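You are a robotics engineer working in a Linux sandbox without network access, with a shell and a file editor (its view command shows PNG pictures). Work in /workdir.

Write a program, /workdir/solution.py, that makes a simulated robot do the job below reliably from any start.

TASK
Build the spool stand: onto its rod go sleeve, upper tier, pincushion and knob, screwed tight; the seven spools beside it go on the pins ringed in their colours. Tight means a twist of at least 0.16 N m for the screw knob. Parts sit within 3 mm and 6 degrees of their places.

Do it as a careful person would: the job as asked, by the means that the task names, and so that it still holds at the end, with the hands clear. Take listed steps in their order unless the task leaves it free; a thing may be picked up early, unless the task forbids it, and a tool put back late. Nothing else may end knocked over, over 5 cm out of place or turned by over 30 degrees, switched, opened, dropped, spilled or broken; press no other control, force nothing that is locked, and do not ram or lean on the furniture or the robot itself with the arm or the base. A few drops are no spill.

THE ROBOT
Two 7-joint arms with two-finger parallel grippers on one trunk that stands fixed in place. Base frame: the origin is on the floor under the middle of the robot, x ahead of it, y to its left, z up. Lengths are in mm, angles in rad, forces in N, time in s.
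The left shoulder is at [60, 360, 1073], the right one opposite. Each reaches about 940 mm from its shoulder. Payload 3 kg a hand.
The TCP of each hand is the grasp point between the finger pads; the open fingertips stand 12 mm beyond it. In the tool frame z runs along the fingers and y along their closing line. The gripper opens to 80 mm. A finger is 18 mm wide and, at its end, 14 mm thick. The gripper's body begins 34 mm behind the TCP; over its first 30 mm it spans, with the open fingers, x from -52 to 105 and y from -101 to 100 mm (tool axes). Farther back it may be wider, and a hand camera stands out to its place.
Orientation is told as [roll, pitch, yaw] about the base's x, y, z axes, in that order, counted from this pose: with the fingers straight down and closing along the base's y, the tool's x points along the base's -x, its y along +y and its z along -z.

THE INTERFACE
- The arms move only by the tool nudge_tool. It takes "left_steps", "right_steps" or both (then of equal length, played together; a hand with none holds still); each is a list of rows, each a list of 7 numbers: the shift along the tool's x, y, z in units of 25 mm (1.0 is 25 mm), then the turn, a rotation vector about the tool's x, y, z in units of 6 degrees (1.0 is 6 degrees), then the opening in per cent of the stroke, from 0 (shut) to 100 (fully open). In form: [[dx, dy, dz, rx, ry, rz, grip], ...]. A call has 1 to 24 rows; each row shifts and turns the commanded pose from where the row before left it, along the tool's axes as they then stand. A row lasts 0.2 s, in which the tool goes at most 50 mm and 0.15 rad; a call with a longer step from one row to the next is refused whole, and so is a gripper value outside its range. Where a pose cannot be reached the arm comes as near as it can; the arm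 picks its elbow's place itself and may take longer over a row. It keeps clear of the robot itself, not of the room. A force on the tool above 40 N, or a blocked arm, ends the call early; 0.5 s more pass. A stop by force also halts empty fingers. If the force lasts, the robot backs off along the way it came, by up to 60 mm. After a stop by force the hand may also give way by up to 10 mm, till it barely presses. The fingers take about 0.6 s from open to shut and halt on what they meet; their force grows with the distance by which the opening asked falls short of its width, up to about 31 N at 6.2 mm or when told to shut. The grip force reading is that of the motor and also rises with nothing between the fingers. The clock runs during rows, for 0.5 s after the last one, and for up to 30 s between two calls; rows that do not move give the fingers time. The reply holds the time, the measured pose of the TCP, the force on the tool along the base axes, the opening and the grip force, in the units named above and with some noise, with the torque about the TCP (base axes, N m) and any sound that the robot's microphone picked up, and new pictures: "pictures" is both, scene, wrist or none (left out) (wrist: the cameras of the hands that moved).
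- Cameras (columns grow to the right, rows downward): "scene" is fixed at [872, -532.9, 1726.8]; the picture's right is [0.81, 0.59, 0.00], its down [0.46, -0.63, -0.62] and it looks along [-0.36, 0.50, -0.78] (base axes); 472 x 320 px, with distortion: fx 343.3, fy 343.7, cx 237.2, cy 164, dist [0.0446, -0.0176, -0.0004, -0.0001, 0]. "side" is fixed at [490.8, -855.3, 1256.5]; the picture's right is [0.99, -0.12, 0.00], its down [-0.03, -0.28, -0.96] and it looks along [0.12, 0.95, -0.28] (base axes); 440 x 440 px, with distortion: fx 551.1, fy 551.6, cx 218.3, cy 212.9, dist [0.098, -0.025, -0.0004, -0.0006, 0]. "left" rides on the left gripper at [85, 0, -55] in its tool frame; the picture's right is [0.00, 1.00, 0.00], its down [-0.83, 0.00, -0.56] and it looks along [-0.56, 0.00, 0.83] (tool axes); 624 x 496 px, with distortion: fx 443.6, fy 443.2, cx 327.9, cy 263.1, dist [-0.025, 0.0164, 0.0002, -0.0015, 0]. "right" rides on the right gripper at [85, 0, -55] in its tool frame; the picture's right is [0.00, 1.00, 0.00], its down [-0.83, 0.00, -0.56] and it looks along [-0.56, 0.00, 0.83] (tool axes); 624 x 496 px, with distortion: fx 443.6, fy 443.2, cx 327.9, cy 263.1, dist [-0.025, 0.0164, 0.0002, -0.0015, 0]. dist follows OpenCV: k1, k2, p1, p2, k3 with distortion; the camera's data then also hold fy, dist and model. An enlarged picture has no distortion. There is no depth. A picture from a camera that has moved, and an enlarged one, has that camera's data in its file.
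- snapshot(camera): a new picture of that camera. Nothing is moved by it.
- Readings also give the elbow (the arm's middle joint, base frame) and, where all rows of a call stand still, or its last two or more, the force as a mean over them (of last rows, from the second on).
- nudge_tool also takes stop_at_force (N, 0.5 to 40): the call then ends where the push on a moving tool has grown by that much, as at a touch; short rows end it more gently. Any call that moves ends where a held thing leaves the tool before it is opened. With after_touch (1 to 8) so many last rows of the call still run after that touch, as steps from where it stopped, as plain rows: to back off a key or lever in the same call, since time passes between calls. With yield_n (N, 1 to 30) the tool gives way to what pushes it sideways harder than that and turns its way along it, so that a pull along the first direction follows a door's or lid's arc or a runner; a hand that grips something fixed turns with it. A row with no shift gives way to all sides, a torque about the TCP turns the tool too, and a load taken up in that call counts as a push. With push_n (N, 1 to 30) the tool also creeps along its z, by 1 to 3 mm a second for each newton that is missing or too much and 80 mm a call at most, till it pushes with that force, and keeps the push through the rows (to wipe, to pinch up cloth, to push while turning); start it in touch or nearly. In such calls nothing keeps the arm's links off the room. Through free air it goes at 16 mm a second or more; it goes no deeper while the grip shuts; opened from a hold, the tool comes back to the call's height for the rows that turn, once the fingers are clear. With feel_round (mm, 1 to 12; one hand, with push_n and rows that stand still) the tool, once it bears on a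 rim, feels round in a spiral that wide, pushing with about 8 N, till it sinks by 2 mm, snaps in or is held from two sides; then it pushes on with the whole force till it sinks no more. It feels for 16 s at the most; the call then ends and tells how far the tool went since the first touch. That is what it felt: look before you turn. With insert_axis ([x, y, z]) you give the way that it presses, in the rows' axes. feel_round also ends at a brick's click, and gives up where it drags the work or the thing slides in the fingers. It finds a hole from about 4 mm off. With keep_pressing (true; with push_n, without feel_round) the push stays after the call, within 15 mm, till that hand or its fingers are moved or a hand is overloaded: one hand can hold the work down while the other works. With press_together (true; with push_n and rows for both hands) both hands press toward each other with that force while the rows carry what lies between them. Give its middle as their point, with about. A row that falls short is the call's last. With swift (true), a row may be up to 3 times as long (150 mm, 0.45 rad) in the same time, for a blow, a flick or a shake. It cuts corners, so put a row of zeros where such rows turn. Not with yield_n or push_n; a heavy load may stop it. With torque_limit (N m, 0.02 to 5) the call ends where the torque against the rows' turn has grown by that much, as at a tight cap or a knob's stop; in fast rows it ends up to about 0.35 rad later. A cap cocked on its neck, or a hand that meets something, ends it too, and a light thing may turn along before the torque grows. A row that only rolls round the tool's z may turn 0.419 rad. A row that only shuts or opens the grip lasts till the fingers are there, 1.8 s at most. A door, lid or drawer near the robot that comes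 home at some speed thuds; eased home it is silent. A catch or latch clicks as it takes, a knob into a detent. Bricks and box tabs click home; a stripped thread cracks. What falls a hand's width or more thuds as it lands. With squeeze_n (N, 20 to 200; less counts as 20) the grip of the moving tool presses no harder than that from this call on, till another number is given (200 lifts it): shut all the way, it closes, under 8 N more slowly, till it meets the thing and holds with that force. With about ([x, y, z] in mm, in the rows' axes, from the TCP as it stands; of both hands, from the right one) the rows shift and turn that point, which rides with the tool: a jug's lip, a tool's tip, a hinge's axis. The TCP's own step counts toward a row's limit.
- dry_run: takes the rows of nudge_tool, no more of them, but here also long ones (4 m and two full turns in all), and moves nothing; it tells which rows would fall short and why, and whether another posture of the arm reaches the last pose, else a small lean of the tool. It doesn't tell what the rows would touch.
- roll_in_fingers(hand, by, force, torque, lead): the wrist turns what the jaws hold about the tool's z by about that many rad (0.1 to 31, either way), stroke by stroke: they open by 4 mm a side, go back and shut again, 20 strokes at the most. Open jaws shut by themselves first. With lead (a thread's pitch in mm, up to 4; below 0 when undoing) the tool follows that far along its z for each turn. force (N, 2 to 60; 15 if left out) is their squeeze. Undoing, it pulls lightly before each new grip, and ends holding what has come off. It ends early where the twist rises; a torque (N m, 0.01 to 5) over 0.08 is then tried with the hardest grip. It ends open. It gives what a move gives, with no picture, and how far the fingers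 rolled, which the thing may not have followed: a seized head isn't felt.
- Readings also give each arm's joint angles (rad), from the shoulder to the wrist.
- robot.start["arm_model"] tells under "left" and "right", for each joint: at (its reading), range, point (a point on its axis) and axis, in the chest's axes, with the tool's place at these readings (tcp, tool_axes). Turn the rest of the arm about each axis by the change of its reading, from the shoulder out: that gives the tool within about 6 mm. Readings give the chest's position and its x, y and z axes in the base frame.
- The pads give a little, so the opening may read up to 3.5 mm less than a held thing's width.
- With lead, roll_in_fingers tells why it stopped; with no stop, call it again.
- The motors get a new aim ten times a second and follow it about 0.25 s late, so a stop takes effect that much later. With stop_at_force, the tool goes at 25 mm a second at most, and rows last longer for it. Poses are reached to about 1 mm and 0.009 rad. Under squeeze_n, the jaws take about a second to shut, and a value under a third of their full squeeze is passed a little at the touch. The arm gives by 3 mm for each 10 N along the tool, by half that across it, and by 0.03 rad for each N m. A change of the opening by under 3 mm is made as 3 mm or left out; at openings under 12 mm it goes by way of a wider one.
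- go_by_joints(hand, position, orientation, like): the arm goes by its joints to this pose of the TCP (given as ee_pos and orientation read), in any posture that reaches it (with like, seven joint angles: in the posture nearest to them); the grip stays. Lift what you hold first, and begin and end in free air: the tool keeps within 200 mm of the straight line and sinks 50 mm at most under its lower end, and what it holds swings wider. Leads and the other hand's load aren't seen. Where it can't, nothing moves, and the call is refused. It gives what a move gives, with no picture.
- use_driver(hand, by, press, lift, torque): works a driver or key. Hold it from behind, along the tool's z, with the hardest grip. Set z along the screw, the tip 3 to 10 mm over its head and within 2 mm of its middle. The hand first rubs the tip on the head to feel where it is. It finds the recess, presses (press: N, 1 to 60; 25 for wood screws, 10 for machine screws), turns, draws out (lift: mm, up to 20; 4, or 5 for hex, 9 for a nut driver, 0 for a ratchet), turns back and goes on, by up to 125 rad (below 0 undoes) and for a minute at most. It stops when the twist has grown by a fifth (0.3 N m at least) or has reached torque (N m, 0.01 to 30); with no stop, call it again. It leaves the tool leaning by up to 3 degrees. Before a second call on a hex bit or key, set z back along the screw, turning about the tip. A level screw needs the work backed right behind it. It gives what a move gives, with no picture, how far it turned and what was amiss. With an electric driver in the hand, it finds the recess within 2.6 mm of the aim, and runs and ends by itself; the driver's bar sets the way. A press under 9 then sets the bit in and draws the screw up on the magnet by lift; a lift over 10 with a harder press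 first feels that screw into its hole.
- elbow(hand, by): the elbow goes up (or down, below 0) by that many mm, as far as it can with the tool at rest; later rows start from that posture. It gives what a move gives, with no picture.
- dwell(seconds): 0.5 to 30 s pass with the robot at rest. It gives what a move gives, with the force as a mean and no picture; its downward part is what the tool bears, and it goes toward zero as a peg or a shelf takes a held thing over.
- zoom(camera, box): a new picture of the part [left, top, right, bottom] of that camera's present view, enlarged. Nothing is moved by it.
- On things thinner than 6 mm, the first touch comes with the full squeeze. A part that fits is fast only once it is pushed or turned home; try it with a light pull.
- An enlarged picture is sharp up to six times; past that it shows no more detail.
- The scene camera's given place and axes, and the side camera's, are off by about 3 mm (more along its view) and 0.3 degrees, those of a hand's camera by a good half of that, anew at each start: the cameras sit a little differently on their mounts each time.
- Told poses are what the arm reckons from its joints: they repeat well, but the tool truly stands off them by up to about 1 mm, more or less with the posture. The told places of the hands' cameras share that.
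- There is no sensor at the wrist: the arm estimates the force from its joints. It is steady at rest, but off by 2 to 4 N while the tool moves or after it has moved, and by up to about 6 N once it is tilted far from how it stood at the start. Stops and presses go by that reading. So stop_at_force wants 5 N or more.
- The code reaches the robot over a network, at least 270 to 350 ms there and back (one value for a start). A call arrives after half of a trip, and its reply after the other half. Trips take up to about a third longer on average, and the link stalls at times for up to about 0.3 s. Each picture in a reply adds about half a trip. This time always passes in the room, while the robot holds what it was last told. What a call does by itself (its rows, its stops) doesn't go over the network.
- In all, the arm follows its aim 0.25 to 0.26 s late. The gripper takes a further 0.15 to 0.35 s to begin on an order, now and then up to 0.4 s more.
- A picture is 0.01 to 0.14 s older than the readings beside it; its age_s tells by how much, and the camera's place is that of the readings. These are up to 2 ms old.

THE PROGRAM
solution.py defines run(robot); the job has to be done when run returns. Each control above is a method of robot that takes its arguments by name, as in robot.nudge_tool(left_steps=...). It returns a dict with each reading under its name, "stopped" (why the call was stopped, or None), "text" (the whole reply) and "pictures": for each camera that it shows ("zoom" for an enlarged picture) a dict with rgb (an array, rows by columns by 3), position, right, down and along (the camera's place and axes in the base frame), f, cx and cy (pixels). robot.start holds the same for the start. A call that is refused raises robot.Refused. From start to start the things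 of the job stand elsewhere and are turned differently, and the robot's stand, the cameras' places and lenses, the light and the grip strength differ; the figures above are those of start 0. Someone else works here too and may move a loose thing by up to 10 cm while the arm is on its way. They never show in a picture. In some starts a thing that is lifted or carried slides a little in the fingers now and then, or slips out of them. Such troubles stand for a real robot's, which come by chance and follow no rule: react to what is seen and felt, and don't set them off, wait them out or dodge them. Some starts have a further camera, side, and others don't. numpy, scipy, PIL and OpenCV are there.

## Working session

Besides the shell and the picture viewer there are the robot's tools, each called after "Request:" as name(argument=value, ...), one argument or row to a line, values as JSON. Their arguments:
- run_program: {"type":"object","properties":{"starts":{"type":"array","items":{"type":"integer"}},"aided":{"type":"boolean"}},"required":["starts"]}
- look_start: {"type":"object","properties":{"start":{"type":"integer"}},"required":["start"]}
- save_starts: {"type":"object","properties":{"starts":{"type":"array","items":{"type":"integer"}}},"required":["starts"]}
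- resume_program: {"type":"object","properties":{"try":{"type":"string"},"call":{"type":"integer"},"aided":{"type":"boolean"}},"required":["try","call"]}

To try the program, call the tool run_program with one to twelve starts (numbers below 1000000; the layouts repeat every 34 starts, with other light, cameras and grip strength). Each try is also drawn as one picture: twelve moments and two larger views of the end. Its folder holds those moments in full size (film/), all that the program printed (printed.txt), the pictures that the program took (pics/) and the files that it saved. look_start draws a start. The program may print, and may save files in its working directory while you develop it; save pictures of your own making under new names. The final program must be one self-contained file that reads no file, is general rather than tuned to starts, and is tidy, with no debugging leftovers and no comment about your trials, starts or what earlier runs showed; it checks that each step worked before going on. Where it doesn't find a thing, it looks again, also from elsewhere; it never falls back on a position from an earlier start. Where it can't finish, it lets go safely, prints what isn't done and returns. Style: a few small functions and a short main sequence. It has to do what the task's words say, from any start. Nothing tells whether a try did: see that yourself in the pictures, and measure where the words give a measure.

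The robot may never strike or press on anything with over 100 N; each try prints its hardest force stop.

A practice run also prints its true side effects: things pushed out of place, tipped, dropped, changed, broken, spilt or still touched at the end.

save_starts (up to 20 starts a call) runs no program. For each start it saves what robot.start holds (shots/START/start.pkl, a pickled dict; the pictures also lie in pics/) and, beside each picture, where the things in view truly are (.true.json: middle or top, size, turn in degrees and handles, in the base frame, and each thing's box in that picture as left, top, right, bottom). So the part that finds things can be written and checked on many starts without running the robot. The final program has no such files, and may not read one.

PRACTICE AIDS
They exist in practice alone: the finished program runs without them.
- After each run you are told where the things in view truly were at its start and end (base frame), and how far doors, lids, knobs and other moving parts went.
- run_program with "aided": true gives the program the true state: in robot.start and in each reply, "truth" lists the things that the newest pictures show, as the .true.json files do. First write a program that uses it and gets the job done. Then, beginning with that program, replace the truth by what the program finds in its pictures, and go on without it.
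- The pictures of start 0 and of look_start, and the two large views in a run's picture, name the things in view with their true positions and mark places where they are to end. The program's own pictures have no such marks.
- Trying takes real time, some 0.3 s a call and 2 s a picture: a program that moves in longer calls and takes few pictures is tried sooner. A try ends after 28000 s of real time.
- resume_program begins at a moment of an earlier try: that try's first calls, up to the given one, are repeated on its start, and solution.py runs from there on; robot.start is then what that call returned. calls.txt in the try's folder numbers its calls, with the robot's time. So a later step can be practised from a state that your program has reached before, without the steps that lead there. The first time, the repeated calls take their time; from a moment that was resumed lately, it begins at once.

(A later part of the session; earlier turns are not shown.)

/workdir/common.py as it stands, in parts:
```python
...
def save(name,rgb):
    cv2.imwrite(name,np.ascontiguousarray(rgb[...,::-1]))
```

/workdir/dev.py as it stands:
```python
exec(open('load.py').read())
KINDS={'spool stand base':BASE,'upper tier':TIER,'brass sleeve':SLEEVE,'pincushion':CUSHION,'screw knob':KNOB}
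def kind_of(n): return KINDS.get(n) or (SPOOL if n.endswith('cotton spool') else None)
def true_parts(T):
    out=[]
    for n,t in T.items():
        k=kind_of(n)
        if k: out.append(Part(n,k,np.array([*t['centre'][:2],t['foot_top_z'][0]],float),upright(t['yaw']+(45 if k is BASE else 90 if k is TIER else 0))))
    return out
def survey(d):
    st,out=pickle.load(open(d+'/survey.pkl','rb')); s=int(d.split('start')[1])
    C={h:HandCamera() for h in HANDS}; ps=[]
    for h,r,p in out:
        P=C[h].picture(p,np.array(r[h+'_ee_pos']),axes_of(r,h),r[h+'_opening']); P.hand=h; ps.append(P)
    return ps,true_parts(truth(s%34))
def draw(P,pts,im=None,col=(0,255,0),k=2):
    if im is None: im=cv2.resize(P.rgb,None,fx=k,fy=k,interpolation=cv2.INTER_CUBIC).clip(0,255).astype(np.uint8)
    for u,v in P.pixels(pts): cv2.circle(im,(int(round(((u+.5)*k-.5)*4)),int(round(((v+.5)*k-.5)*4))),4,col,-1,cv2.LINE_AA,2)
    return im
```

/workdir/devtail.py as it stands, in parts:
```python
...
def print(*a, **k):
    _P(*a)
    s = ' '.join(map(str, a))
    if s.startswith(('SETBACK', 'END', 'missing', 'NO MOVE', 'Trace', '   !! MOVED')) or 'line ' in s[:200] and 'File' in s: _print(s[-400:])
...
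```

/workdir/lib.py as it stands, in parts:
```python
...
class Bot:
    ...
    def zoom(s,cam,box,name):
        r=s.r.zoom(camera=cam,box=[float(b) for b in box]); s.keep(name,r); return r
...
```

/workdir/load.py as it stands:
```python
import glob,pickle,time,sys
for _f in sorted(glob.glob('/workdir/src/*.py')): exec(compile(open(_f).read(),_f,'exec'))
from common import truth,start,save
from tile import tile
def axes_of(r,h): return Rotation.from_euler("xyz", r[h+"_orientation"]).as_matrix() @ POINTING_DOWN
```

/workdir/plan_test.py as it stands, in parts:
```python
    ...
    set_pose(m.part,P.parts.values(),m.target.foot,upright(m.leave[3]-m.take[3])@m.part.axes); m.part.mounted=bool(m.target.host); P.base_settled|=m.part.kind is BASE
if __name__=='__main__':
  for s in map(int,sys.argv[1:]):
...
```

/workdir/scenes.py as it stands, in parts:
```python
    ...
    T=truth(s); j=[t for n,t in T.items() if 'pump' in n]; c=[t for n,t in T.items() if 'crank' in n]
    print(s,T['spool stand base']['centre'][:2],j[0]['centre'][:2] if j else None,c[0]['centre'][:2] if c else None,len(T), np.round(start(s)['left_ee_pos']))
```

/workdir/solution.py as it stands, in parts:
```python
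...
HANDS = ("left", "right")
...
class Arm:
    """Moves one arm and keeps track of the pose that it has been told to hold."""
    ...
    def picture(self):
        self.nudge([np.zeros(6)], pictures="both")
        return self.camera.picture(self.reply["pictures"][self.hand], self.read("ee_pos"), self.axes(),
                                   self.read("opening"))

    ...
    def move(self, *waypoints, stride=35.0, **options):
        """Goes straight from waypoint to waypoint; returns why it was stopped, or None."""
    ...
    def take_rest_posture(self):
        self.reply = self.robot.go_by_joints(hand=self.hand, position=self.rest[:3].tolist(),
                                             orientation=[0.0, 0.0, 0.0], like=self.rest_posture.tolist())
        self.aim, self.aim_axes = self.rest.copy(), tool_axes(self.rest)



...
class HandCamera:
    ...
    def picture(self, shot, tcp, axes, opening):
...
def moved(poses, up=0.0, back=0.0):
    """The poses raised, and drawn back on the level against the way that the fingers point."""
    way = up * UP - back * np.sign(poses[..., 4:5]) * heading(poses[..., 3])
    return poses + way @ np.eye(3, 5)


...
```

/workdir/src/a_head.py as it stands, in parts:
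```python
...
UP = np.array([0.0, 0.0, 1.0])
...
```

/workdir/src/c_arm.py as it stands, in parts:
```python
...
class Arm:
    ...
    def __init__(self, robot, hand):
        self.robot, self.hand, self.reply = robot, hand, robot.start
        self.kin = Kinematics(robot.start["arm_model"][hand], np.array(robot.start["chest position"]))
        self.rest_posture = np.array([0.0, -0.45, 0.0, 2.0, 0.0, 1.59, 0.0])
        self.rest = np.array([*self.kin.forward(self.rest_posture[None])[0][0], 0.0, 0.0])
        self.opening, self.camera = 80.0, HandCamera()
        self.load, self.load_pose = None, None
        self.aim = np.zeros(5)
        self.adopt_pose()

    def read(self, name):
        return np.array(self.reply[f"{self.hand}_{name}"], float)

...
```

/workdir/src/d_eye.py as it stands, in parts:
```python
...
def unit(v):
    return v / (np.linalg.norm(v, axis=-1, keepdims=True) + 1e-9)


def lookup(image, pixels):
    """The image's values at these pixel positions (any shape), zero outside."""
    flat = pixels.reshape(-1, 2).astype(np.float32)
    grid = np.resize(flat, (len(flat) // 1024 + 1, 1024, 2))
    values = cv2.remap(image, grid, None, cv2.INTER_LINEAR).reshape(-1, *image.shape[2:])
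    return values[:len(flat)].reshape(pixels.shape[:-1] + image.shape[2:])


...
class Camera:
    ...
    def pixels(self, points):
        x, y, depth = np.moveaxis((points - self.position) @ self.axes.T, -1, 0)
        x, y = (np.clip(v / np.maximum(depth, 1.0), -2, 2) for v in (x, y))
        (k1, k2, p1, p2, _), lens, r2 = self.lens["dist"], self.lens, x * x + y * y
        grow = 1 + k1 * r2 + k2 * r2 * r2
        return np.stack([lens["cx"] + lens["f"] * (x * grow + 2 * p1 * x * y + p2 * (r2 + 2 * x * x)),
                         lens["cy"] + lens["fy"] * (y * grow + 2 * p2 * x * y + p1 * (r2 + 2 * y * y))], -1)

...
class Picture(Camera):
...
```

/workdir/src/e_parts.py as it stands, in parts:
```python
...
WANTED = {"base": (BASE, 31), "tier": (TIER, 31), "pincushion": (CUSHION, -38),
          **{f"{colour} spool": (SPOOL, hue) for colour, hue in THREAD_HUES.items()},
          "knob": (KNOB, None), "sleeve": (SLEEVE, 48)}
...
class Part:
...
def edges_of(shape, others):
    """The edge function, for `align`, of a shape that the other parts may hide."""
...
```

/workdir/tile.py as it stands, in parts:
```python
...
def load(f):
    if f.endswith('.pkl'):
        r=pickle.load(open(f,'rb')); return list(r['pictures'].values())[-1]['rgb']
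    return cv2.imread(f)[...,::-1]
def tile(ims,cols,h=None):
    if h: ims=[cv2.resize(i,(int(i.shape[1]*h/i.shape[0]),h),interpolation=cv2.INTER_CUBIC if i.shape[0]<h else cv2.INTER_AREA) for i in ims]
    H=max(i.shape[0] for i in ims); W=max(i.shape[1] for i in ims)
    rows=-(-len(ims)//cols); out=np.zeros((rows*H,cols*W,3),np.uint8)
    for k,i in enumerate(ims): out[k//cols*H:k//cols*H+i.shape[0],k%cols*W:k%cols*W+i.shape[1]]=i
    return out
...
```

```bash
cd /workdir && grep -v "MOVED" runs/013_start8/log.txt | cut -c1-170 | awk '/SETBACK|felt|down|MOVE|stopped|text|rolled|feel|spiral|strokes/' | head -90
```

```text
MOVE call 32 sleeve seat right take [ 722. -348.  956. -105.  -70.] leave [644. -53. 980. -90. -70.] cost 10
   50   120s down  sleeve       at [643.1 -46.9 932.5] d [0. 0. 0.] tilt 0.2 share -1.55 
MOVE call 56 red spool seat right take [606. 105. 947.  52.  10.] leave [678. -79. 971.  90.  10.] cost 2
   70   163s down  red spool    at [677.9 -78.2 932.8] d [0. 0. 0.] tilt 0.1 share -1.16 
MOVE call 75 blue spool seat left take [ 665.   58.  947. -120.   10.] leave [675. -12. 971. -82.  10.] cost 2
   91   204s down  blue spool   at [674.8 -12.2 960.2] d [0. 0. 0.] tilt 0.1 share 26.18 
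SETBACK the blue spool does not go onto its seat
MOVE call 129 blue spool seat left take [ 664.   60.  947. -120.   10.] leave [675. -12. 971. -82.  10.] cost 2
  144   326s down  blue spool   at [674.9 -12.7 933.2] d [0. 0. 0.] tilt 0.5 share -0.75 
MOVE call 149 white spool seat left take [801. 143. 947.   0.  10.] leave [611. -82. 971.   0.  10.] cost 1
  163   368s down  white spool  at [611.1 -82.  933.7] d [0. 0. 0.] tilt 0.2 share -0.35 
MOVE call 168 yellow spool seat left take [652. 185. 947. -15.  30.] leave [609. -15. 971. -15.  30.] cost 2
  182   406s down  yellow spool at [608.9 -15.1 934. ] d [0. 0. 0.] tilt 0.4 share -0.02 
MOVE call 187 tier seat right take [ 742. -229.  963.   52.   45.] leave [ 637.  -47. 1041.    0.   45.] cost 4
   !! stopped 194 stopped in row 5 (right hand): the held thing left the tool; the commanded pose is now the measured one
SETBACK the right arm was held up on its way
MOVE call 230 tier seat right take [ 743. -229.  963.   52.   45.] leave [ 638.  -47. 1041.    0.   45.] cost 4
  247   563s down  tier         at [643.5 -47.4 988.2] d [0. 0. 0.] tilt 0.2 share 0.18 
MOVE call 252 green spool seat left take [718. 250. 947. -52.   0.] leave [ 660.  -81. 1033.  -60.    0.] cost 1
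  266   602s down  green spool  at [661.  -81.1 994.3] d [0. 0. 0.] tilt 0.3 share -1.68 
MOVE call 271 orange spool seat left take [596.  55. 947. -75.  30.] leave [ 663.  -15. 1033. -105.   30.] cost 3
  284   639s down  orange spool at [663.7 -15.4 995.7] d [0. 0. 0.] tilt 0.1 share -0.34 
MOVE call 289 purple spool seat left take [ 718.   77.  947. -165.    0.] leave [ 605.  -45. 1033. -180.    0.] cost 2
  302   679s down  purple spool at [604.4 -44.7 994.6] d [0. 0. 0.] tilt 0.4 share -1.36 
MOVE call 308 pincushion seat right take [ 590. -167.  927.   30.    0.] leave [ 644.  -47. 1065.   15.    0.] cost 1
  322   719s down  pincushion   at [ 642.9  -47.5 1083.1] d [0. 0. 0.] tilt 0.1 share 35.05 
   !! stopped 323 stopped in row 2 (right hand): it sank and bears again, or is held from two sides; the commanded pose is now the measured one
  324   726s felt  pincushion   at [ 640.7  -48.4 1050.3] d [0. 0. 0.] tilt 0.3 share 2.35 
MOVE call 329 knob seat right take [ 631. -313.  927.    0.    0.] leave [ 643.  -48. 1087.    0.    0.] cost 8
  343   762s down  knob         at [ 642.5  -48.  1085.2] d [0. 0. 0.] tilt 0.2 share 15.19 
   !! stopped 344 stopped in row 2 (right hand): it sank and bears again, or is held from two sides; the commanded pose is now the measured one
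  345   770s felt  knob         at [ 638.3  -47.2 1080. ] d [0. 0. 0.] tilt 0.1 share 9.99 
SETBACK the knob does not go onto its seat
MOVE call 383 knob seat right take [ 638. -313.  927.    0.    0.] leave [ 643.  -48. 1087.    0.    0.] cost 8
  397   905s down  knob         at [ 643.9  -48.2 1082.5] d [0. 0. 0.] tilt 0.1 share 12.54 
  399   924s felt  knob         at [ 636.6  -48.8 1078.8] d [0. 0. 0.] tilt 0.2 share 8.84 
   !! stopped 403 the twist at the wrist rose to the torque asked for
```

View /workdir/runs/013_start8/film.png

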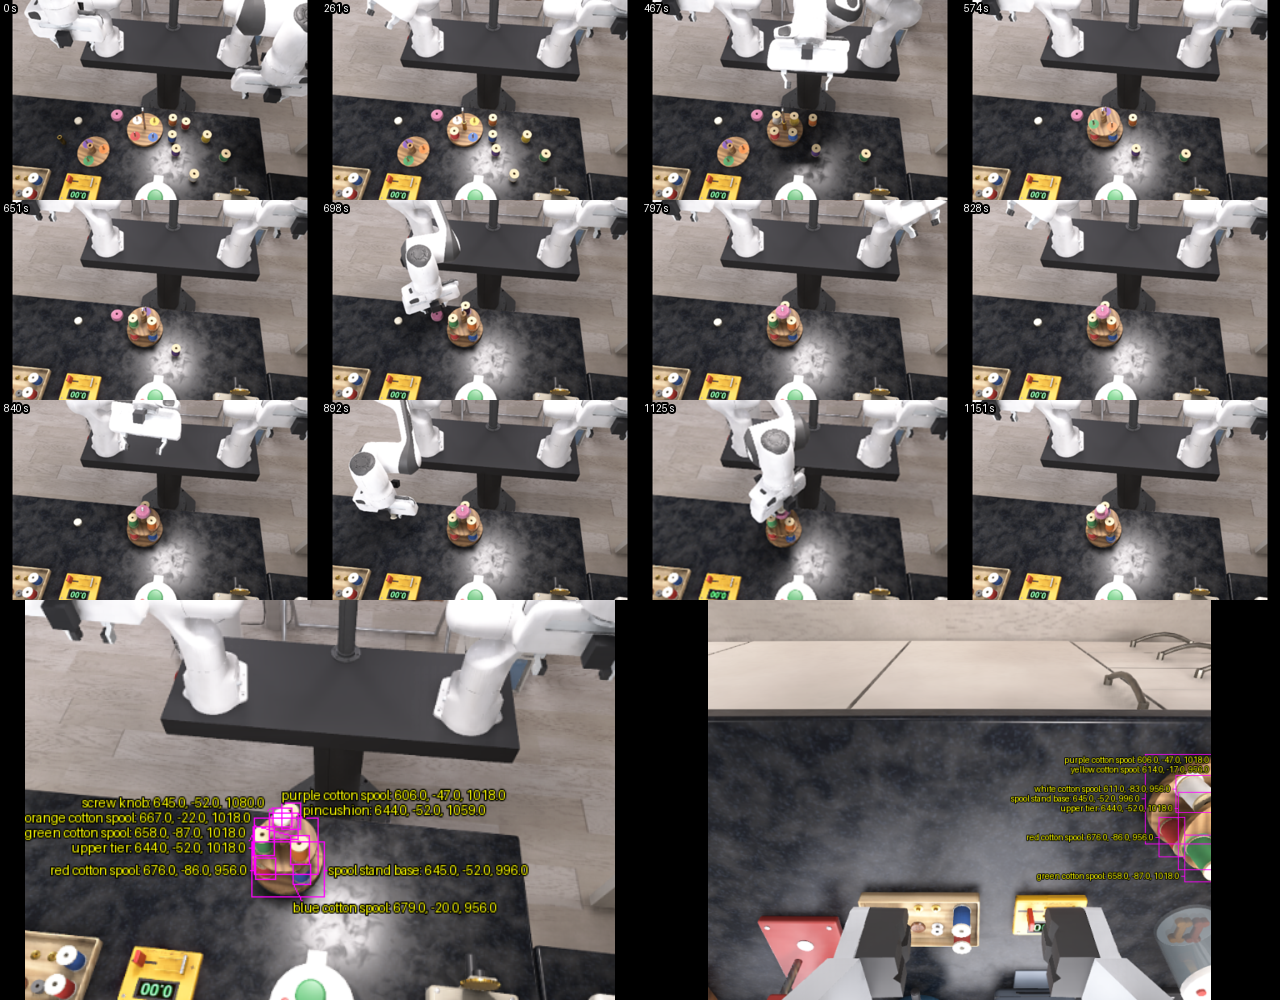

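```bash
cd /workdir && grep -v "MOVED" runs/013_start8/log.txt | cut -c1-150 | awk '$1+0>=76 && $1+0<=91 || $1+0>=188 && $1+0<=194 || $1+0>=231 && $1+0<=250 || $1+0>=309 && $1+0<=345 || $1+0>=384' ; grep -v "MOVED" runs/013_start8/log.txt | tail -62 | cut -c1-200 | grep -v "^left\|^right\|^chest" | tail -30; sed -n 187,196p runs/013_start8/calls.txt
```

```text
   79   184s sight blue spool   at [664.8  57.9 910. ] d [-0.4 -0.3  0. ] tilt 0.0 share 0.76 err [-0.2 -0.1  0.5] truetilt 0
   84   193s load  blue spool   at [662.7  58.3 964.2] d [-0.  -0.3 -0.5] tilt 0.7 share 0.70 err [-0.4 -0.9 -0.3] truetilt 0
   88   199s load  blue spool   at [674.  -12.8 975.8] d [ 0.  -1.  -0.5] tilt 0.6 share 0.56 err [-0.1 -2.  -0.7] truetilt 0
   88   199s sight base         at [643.4 -47.  910. ] d [ 0.1 -0.1  0. ] tilt 0.0 share 0.66 err [ 0.4 -0.   0. ] truetilt 0
   89   200s over  blue spool   at [673.4 -11.7 969.3] d [0. 0. 0.] tilt 0.2 share 0.00 
   91   204s down  blue spool   at [674.8 -12.2 960.2] d [0. 0. 0.] tilt 0.1 share 26.18 
  190   423s sight tier         at [ 745.7 -223.2  910. ] d [0.1 0.7 0. ] tilt 0.0 share 0.61 err [ 0.7 -0.2  0. ] truetilt 0
  233   532s sight tier         at [ 746.6 -223.9  910. ] d [0.1 0.4 0. ] tilt 0.0 share 0.59 err [0.6 0.1 0. ] truetilt 0
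  238   541s load  tier         at [ 747.1 -223.7  964.9] d [ 0.7  0.3 -0. ] tilt 0.2 share 0.58 err [ 1.1  0.3 -0.1] truetilt 0
  241   549s load  tier         at [ 594.3   22.1 1054.4] d [0.  0.2 0. ] tilt 0.2 share 0.55 err [1.4 0.1 0.4] truetilt 0
  241   549s sight base         at [643.7 -47.1 910. ] d [ 0.2 -0.1  0. ] tilt 0.0 share 0.64 err [ 0.7 -0.1 -0. ] truetilt 0
  244   554s load  tier         at [ 643.8  -47.8 1093.9] d [ 0.  0. -0.] tilt 0.2 share 0.56 err [ 0.9  0.2 -0.1] truetilt 0
  245   555s over  tier         at [ 642.8  -48.2 1087.5] d [0. 0. 0.] tilt 0.2 share 0.00 
  247   563s down  tier         at [643.5 -47.4 988.2] d [0. 0. 0.] tilt 0.2 share 0.18 
  250   567s sight tier         at [642.8 -47.4 988. ] d [-0.9 -0.2  0. ] tilt 0.0 share 0.57 err [-0.2 -0.4 -0. ] truetilt 0
  311   698s sight pincushion   at [ 588.6 -168.3  910. ] d [-1.4 -0.8  0. ] tilt 0.0 share 0.63 err [-1.4 -1.3  0. ] truetilt 0
  316   707s load  pincushion   at [ 588.5 -168.9  967.1] d [-0.3 -0.4  1.7] tilt 3.4 share 0.41 err [-2.1 -1.2  2. ] truetilt 0
  319   714s load  pincushion   at [ 643.1  -47.5 1096. ] d [-0.1 -0.  -0.1] tilt 3.2 share 0.41 err [-2.5 -0.7  2. ] truetilt 0
  319   714s sight base         at [643.4 -47.6 910. ] d [-0.3 -0.4  0. ] tilt 0.0 share 0.60 err [ 0.4 -0.6 -0. ] truetilt 0
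  320   715s over  pincushion   at [ 643.5  -47.2 1087.3] d [0. 0. 0.] tilt 0.1 share 0.00 
  322   719s down  pincushion   at [ 642.9  -47.5 1083.1] d [0. 0. 0.] tilt 0.1 share 35.05 
  324   726s felt  pincushion   at [ 640.7  -48.4 1050.3] d [0. 0. 0.] tilt 0.3 share 2.35 
  327   730s sight pincushion   at [ 641.5  -48.2 1048. ] d [-1.9 -0.6  0. ] tilt 0.0 share 0.60 err [-1.5 -1.2  0. ] truetilt 0
  332   741s sight knob         at [ 630.5 -312.9  910. ] d [-0.7  0.3  0. ] tilt 0.0 share 0.53 err [-0.5  0.1  0.5] truetilt 0
  337   749s load  knob         at [ 630.1 -313.   965.2] d [-0.5  0.   0. ] tilt 3.5 share 0.42 err [-0.3 -0.  -0.3] truetilt 0
  340   757s load  knob         at [ 638.   -48.3 1097.1] d [-5.   0.   2.8] tilt 9.1 share 0.35 err [-4.5 -0.3  2.4] truetilt 0
  340   757s sight base         at [643.4 -47.7 910. ] d [ 0.  -0.2  0. ] tilt 0.0 share 0.59 err [ 0.4 -0.7 -0. ] truetilt 0
  341   759s over  knob         at [ 642.5  -47.7 1087.2] d [0. 0. 0.] tilt 0.3 share 0.00 
  343   762s down  knob         at [ 642.5  -48.  1085.2] d [0. 0. 0.] tilt 0.2 share 15.19 
  345   770s felt  knob         at [ 638.3  -47.2 1080. ] d [0. 0. 0.] tilt 0.1 share 9.99 
  386   883s sight knob         at [ 636.9 -313.3  910. ] d [-0.7  0.1  0. ] tilt 0.0 share 0.52 err [-1.1 -0.3  0.5] truetilt 0
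  391   892s load  knob         at [ 635.7 -313.5  964.9] d [-0.8 -0.2  0.2] tilt 3.6 share 0.42 err [-0.7 -0.5  0.3] truetilt 0
  394   900s load  knob         at [ 642.5  -48.2 1094. ] d [ 0.1  0.  -0.1] tilt 3.4 share 0.42 err [-1.  -0.2 -0.5] truetilt 0
  394   900s sight base         at [642.5 -48.7 910. ] d [-0.2 -0.3  0. ] tilt 0.0 share 0.47 err [ 0.5 -0.7 -0. ] truetilt 0
  395   901s over  knob         at [ 643.7  -48.1 1086.9] d [0. 0. 0.] tilt 0.1 share 0.00 
  397   905s down  knob         at [ 643.9  -48.2 1082.5] d [0. 0. 0.] tilt 0.1 share 12.54 
  399   924s felt  knob         at [ 636.6  -48.8 1078.8] d [0. 0. 0.] tilt 0.2 share 8.84 
  406  1145s sight knob         at [ 645.2  -52.1 1070. ] d [ 2.7 -3.4  0. ] tilt 0.0 share 0.47 err [ 0.2 -0.1 -0.5] truetilt 0
  394   900s load  knob         at [ 642.5  -48.2 1094. ] d [ 0.1  0.  -0.1] tilt 3.4 share 0.42 err [-1.  -0.2 -0.5] truetilt 0
  394   900s sight base         at [642.5 -48.7 910. ] d [-0.2 -0.3  0. ] tilt 0.0 share 0.47 err [ 0.5 -0.7 -0. ] truetilt 0
  395   901s over  knob         at [ 643.7  -48.1 1086.9] d [0. 0. 0.] tilt 0.1 share 0.00 
  397   905s down  knob         at [ 643.9  -48.2 1082.5] d [0. 0. 0.] tilt 0.1 share 12.54 
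time_s: 922.2
  399   924s felt  knob         at [ 636.6  -48.8 1078.8] d [0. 0. 0.] tilt 0.2 share 8.84 
time_s: 986.3
time_s: 1048.2
time_s: 1125.4
   !! stopped 403 the twist at the wrist rose to the torque asked for
time_s: 1141.1
  406  1145s sight knob         at [ 645.2  -52.1 1070. ] d [ 2.7 -3.4  0. ] tilt 0.0 share 0.47 err [ 0.2 -0.1 -0.5] truetilt 0
END calls 409 time 1150.0 cpu 114
187 416.1 s go_by_joints
188 417.1 s snapshot
189 421.9 s nudge_tool
190 422.9 s nudge_tool
191 424.4 s nudge_tool
192 427.4 s nudge_tool
193 428.8 s nudge_tool
194 430.4 s nudge_tool
195 431.5 s nudge_tool
196 432.5 s nudge_tool
```

```bash
cd /workdir
cat > cv.py <<'E'
exec(open('dev.py').read())
def loadc(f):
    d=pickle.load(open(f,'rb')); P=Picture(d['shot'],d['position'],d['tint']); P.usable=d['usable'].astype(np.float32)
    parts={n:Part(n,WANTED[n][0],p,a,mounted=m) for n,p,a,m in d['parts']}
    h='left' if np.linalg.norm(np.array(d['reply']['left_ee_pos'])-d['position'])<np.linalg.norm(np.array(d['reply']['right_ee_pos'])-d['position']) else 'right'
    d['tcp'],d['tool'],d['opening']=np.array(d['reply'][h+'_ee_pos']),axes_of(d['reply'],h),d['reply'][h+'_opening']
    return d,P,parts
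def crop(P,pts,k=3,pad=25,over=True):
    px=P.pixels(pts); im=draw(P,pts if over else pts[:0],k=k)
    u0,v0=np.maximum(px.min(0)-pad,0).astype(int); u1,v1=(px.max(0)+pad).astype(int)
    return im[v0*k:v1*k,u0*k:u1*k]
if __name__=='__main__':
    ims=[]
    for f in sys.argv[2:]:
        d,P,parts=loadc(glob.glob('runs/%s/c%03d_%s*.pkl'%(sys.argv[1],int(f.rstrip('ls')),'s' if f[-1]=='s' else 'l'))[0])
        p=parts[d['name']]; place,axes=(p.place,p.axes) if d['tag']=='load' else (d['place'],d['axes'])
        pts,_=edges_of(p.kind.shape,[])(P,place,axes); ims.append(crop(P,pts))
    save('v/a.png',tile(ims,3,480))
E
python cv.py 013_start8 84l 88l 311s 316l 332s 337l
```

```text
(no output)
```

View /workdir/v/a.png

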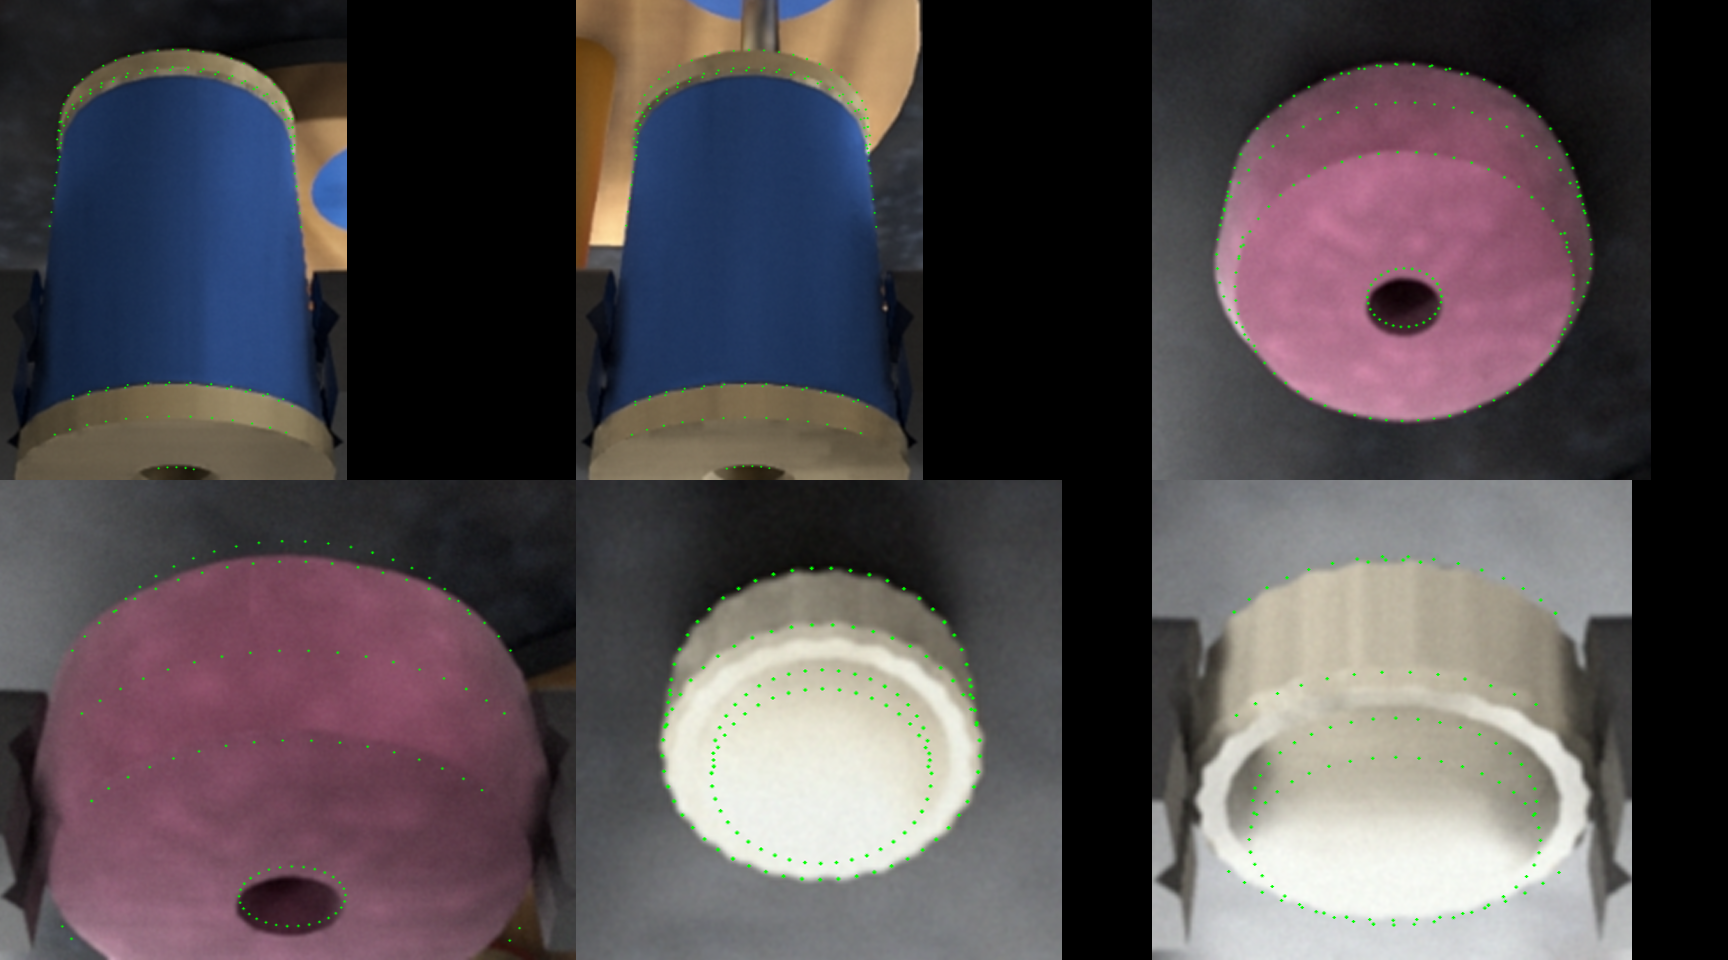

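```bash
cd /workdir && cat > e2.py <<'E'

def run(robot):
    import pickle
    arms={h:Arm(robot,h) for h in HANDS}; out={}
    for a in arms.values():
        a.move([*a.aim[:2],max(a.aim[2],1230),0,0],a.rest); a.take_rest_posture(); a.picture(); a.picture()
    for name,h,p,back in (('knob','right',(631,-313),5),('cush','right',(590,-167),25),('spool','left',(717,250),25),('sleeve','right',(723,-341),25)):
        a=arms[h]; pose=np.array([p[0]-back,p[1],954. if name!='sleeve' else 960,0,45])
        a.move(moved(pose,150)); a.move(pose,stride=20); P=a.picture()
        c=np.array([*p,925. if name in('knob','cush') else 935]); u,v=P.pixels(c); w=70 if name in('knob',) else 100
        z=robot.zoom(camera=h,box=[int(u-w*1.25),int(v-w),int(u+w*1.25),int(v+w)])['pictures']['zoom']
        out[name]=(P.lens,P.position,z,a.reply.get('truth'))
        a.move(moved(pose,150))
    pickle.dump(out,open('prof.pkl','wb'))
E
cat src/*.py e2.py > solution.py
```

```text
(no output)
```

Request:
run_program(
  starts=[8],
  aided=true,
)

```text
start 8: the program ran to its end; ended at 47 s after 28 calls; force stops 0; side effects: none; picture: runs/014_start8/film.png
truly, at the start (base frame, mm): spool stand base middle [643.0, -47.0, 996.0], turned -88.0 degrees; brass sleeve middle [723.0, -341.0, 937.0], turned 121.0 degrees; upper tier middle [745.0, -223.0, 940.0], turned -102.0 degrees; pincushion middle [590.0, -167.0, 921.0], turned -97.0 degrees; red cotton spool middle [605.0, 105.0, 932.0], turned -82.0 degrees; blue cotton spool middle [665.0, 58.0, 932.0], turned 177.0 degrees; yellow cotton spool middle [651.0, 185.0, 932.0], turned 158.0 degrees; white cotton spool middle [800.0, 143.0, 932.0], turned -7.0 degrees; green cotton spool middle [717.0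, 250.0, 932.0], turned -8.0 degrees; orange cotton spool middle [595.0, 55.0, 932.0], turned 180.0 degrees; purple cotton spool middle [717.0, 76.0, 932.0], turned 175.0 degrees; screw knob middle [631.0, -313.0, 919.0], turned 84.0 degrees; bobbin winder crank middle [825.0, 280.0, 961.0], turned to 0.0 degrees (shut 0.0, open 360.0); winder bobbin cup middle [895.0, 245.0, 958.0], turned to 0.0 degrees (shut 0.0, open 360.0); vacuum pump knob middle [920.0, 30.0, 1103.0], slid to -0.0 (shut 0.0, open 42.0); vacuum treat jar lid middle [918.0, 30.0, 1035.0], turned to -0.0 degrees (shut 0.0, open 100.0)
truly, at the end (base frame, mm): spool stand base middle [643.0, -47.0, 996.0], turned -88.0 degrees; brass sleeve middle [723.0, -341.0, 937.0], turned 121.0 degrees; upper tier middle [670.0, -218.0, 940.0], turned -102.0 degrees; pincushion middle [590.0, -167.0, 921.0], turned -97.0 degrees; red cotton spool middle [605.0, 105.0, 932.0], turned -82.0 degrees; blue cotton spool middle [665.0, 58.0, 932.0], turned 177.0 degrees; yellow cotton spool middle [651.0, 185.0, 932.0], turned 158.0 degrees; white cotton spool middle [800.0, 143.0, 932.0], turned -7.0 degrees; green cotton spool middle [717.0, 250.0, 932.0], turned -8.0 degrees; orange cotton spool middle [595.0, 55.0, 932.0], turned 180.0 degrees; purple cotton spool middle [717.0, 76.0, 932.0], turned 175.0 degrees; screw knob middle [631.0, -313.0, 919.0], turned 84.0 degrees; bobbin winder crank middle [825.0, 280.0, 961.0], turned to 0.0 degrees (shut 0.0, open 360.0); tester contact middle [860.0, -266.0, 943.0], slid to -0.0 (shut 0.0, open 22.0); thread reel middle [870.0, -380.0, 936.0], turned -90.0 degrees; winder bobbin cup middle [895.0, 245.0, 958.0], turned to 0.0 degrees (shut 0.0, open 360.0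)
truly, parts that move: bobbin winder crank turns from 0 (shut) to 360 (open) degrees: 0 at the start, 0 to 0 on the way, 0 at the end; winder bobbin cup turns from 0 (shut) to 360 (open) degrees: 0 at the start, 0 to 0 on the way, 0 at the end; vacuum pump knob slides from 0 (shut) to 42 (open) mm: -0 at the start, -0 to -0 on the way, -0 at the end; vacuum treat jar lid turns from 0 (shut) to 100 (open) degrees: -0 at the start, -0 to -0 on the way, -0 at the end; tester contact slides from 0 (shut) to 22 (open) mm: -0 at the start, -0 to -0 on the way, -0 at the end; vacuum release button slides from 0 (shut) to 3 (open) mm: -0 at the start, -0 to -0 on the way, -0 at the end; thread drawer slides from 0 (shut) to 361 (open) mm: 0 at the start, 0 to 0 on the way, 0 at the end
```

```bash
cd /workdir && cat > prof.py <<'E'
exec(open('dev.py').read())
out=pickle.load(open('runs/014_start8/prof.pkl','rb')); ims=[]
XY={'knob':(631,-313),'cush':(590,-167),'spool':(717,250),'sleeve':(723,-341)}
for n,(lens,pos,z,T) in out.items():
    z=dict(z); z.setdefault('fy',z['f']); z['dist']=[0]*5
    P=Picture(z,pos); c=np.array([*XY[n],910.]); side=np.cross(UP,unit((c-pos)*[1,1,0]))
    r=np.arange(-30,30,.0667); zz=np.arange(58,-2,-.0667) if n in('spool','sleeve') else np.arange(32,-8,-.0667)
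    pts=c+r[None,:,None]*-side+zz[:,None,None]*UP
    im=(255*(lookup(P.rgb,P.pixels(pts))/255).clip(0,1)**.7).astype(np.uint8).copy()
    for k in range(-30,31,5): cv2.line(im,(int((k+30)/.0667),0),(int((k+30)/.0667),im.shape[0]),(0,255,0) if k%10==0 else (0,120,0),1)
    for k in range(0,60,5): y=int((zz[0]-k)/.0667); cv2.line(im,(0,y),(900,y),(0,255,0) if k%10==0 else (0,120,0),1); cv2.putText(im,str(k),(2,y-2),0,.6,(255,255,0),2)
    print(n,(pos-c).round(1),z['rgb'].shape); ims.append(np.pad(im,((0,900-len(im)),(0,0),(0,0)))[:900 if n in('spool','sleeve') else 600])
save('v/a.png',np.vstack([np.hstack(ims[:2]),np.hstack(ims[2:])]))
E
python prof.py
```

```text
knob [-102.7   -0.4   23. ] (497, 624, 3)
cush [-122.8   -0.9   22.6] (497, 624, 3)
spool [-122.     1.3   22.2] (497, 624, 3)
sleeve [-123.2   -1.2   28. ] (497, 624, 3)
```

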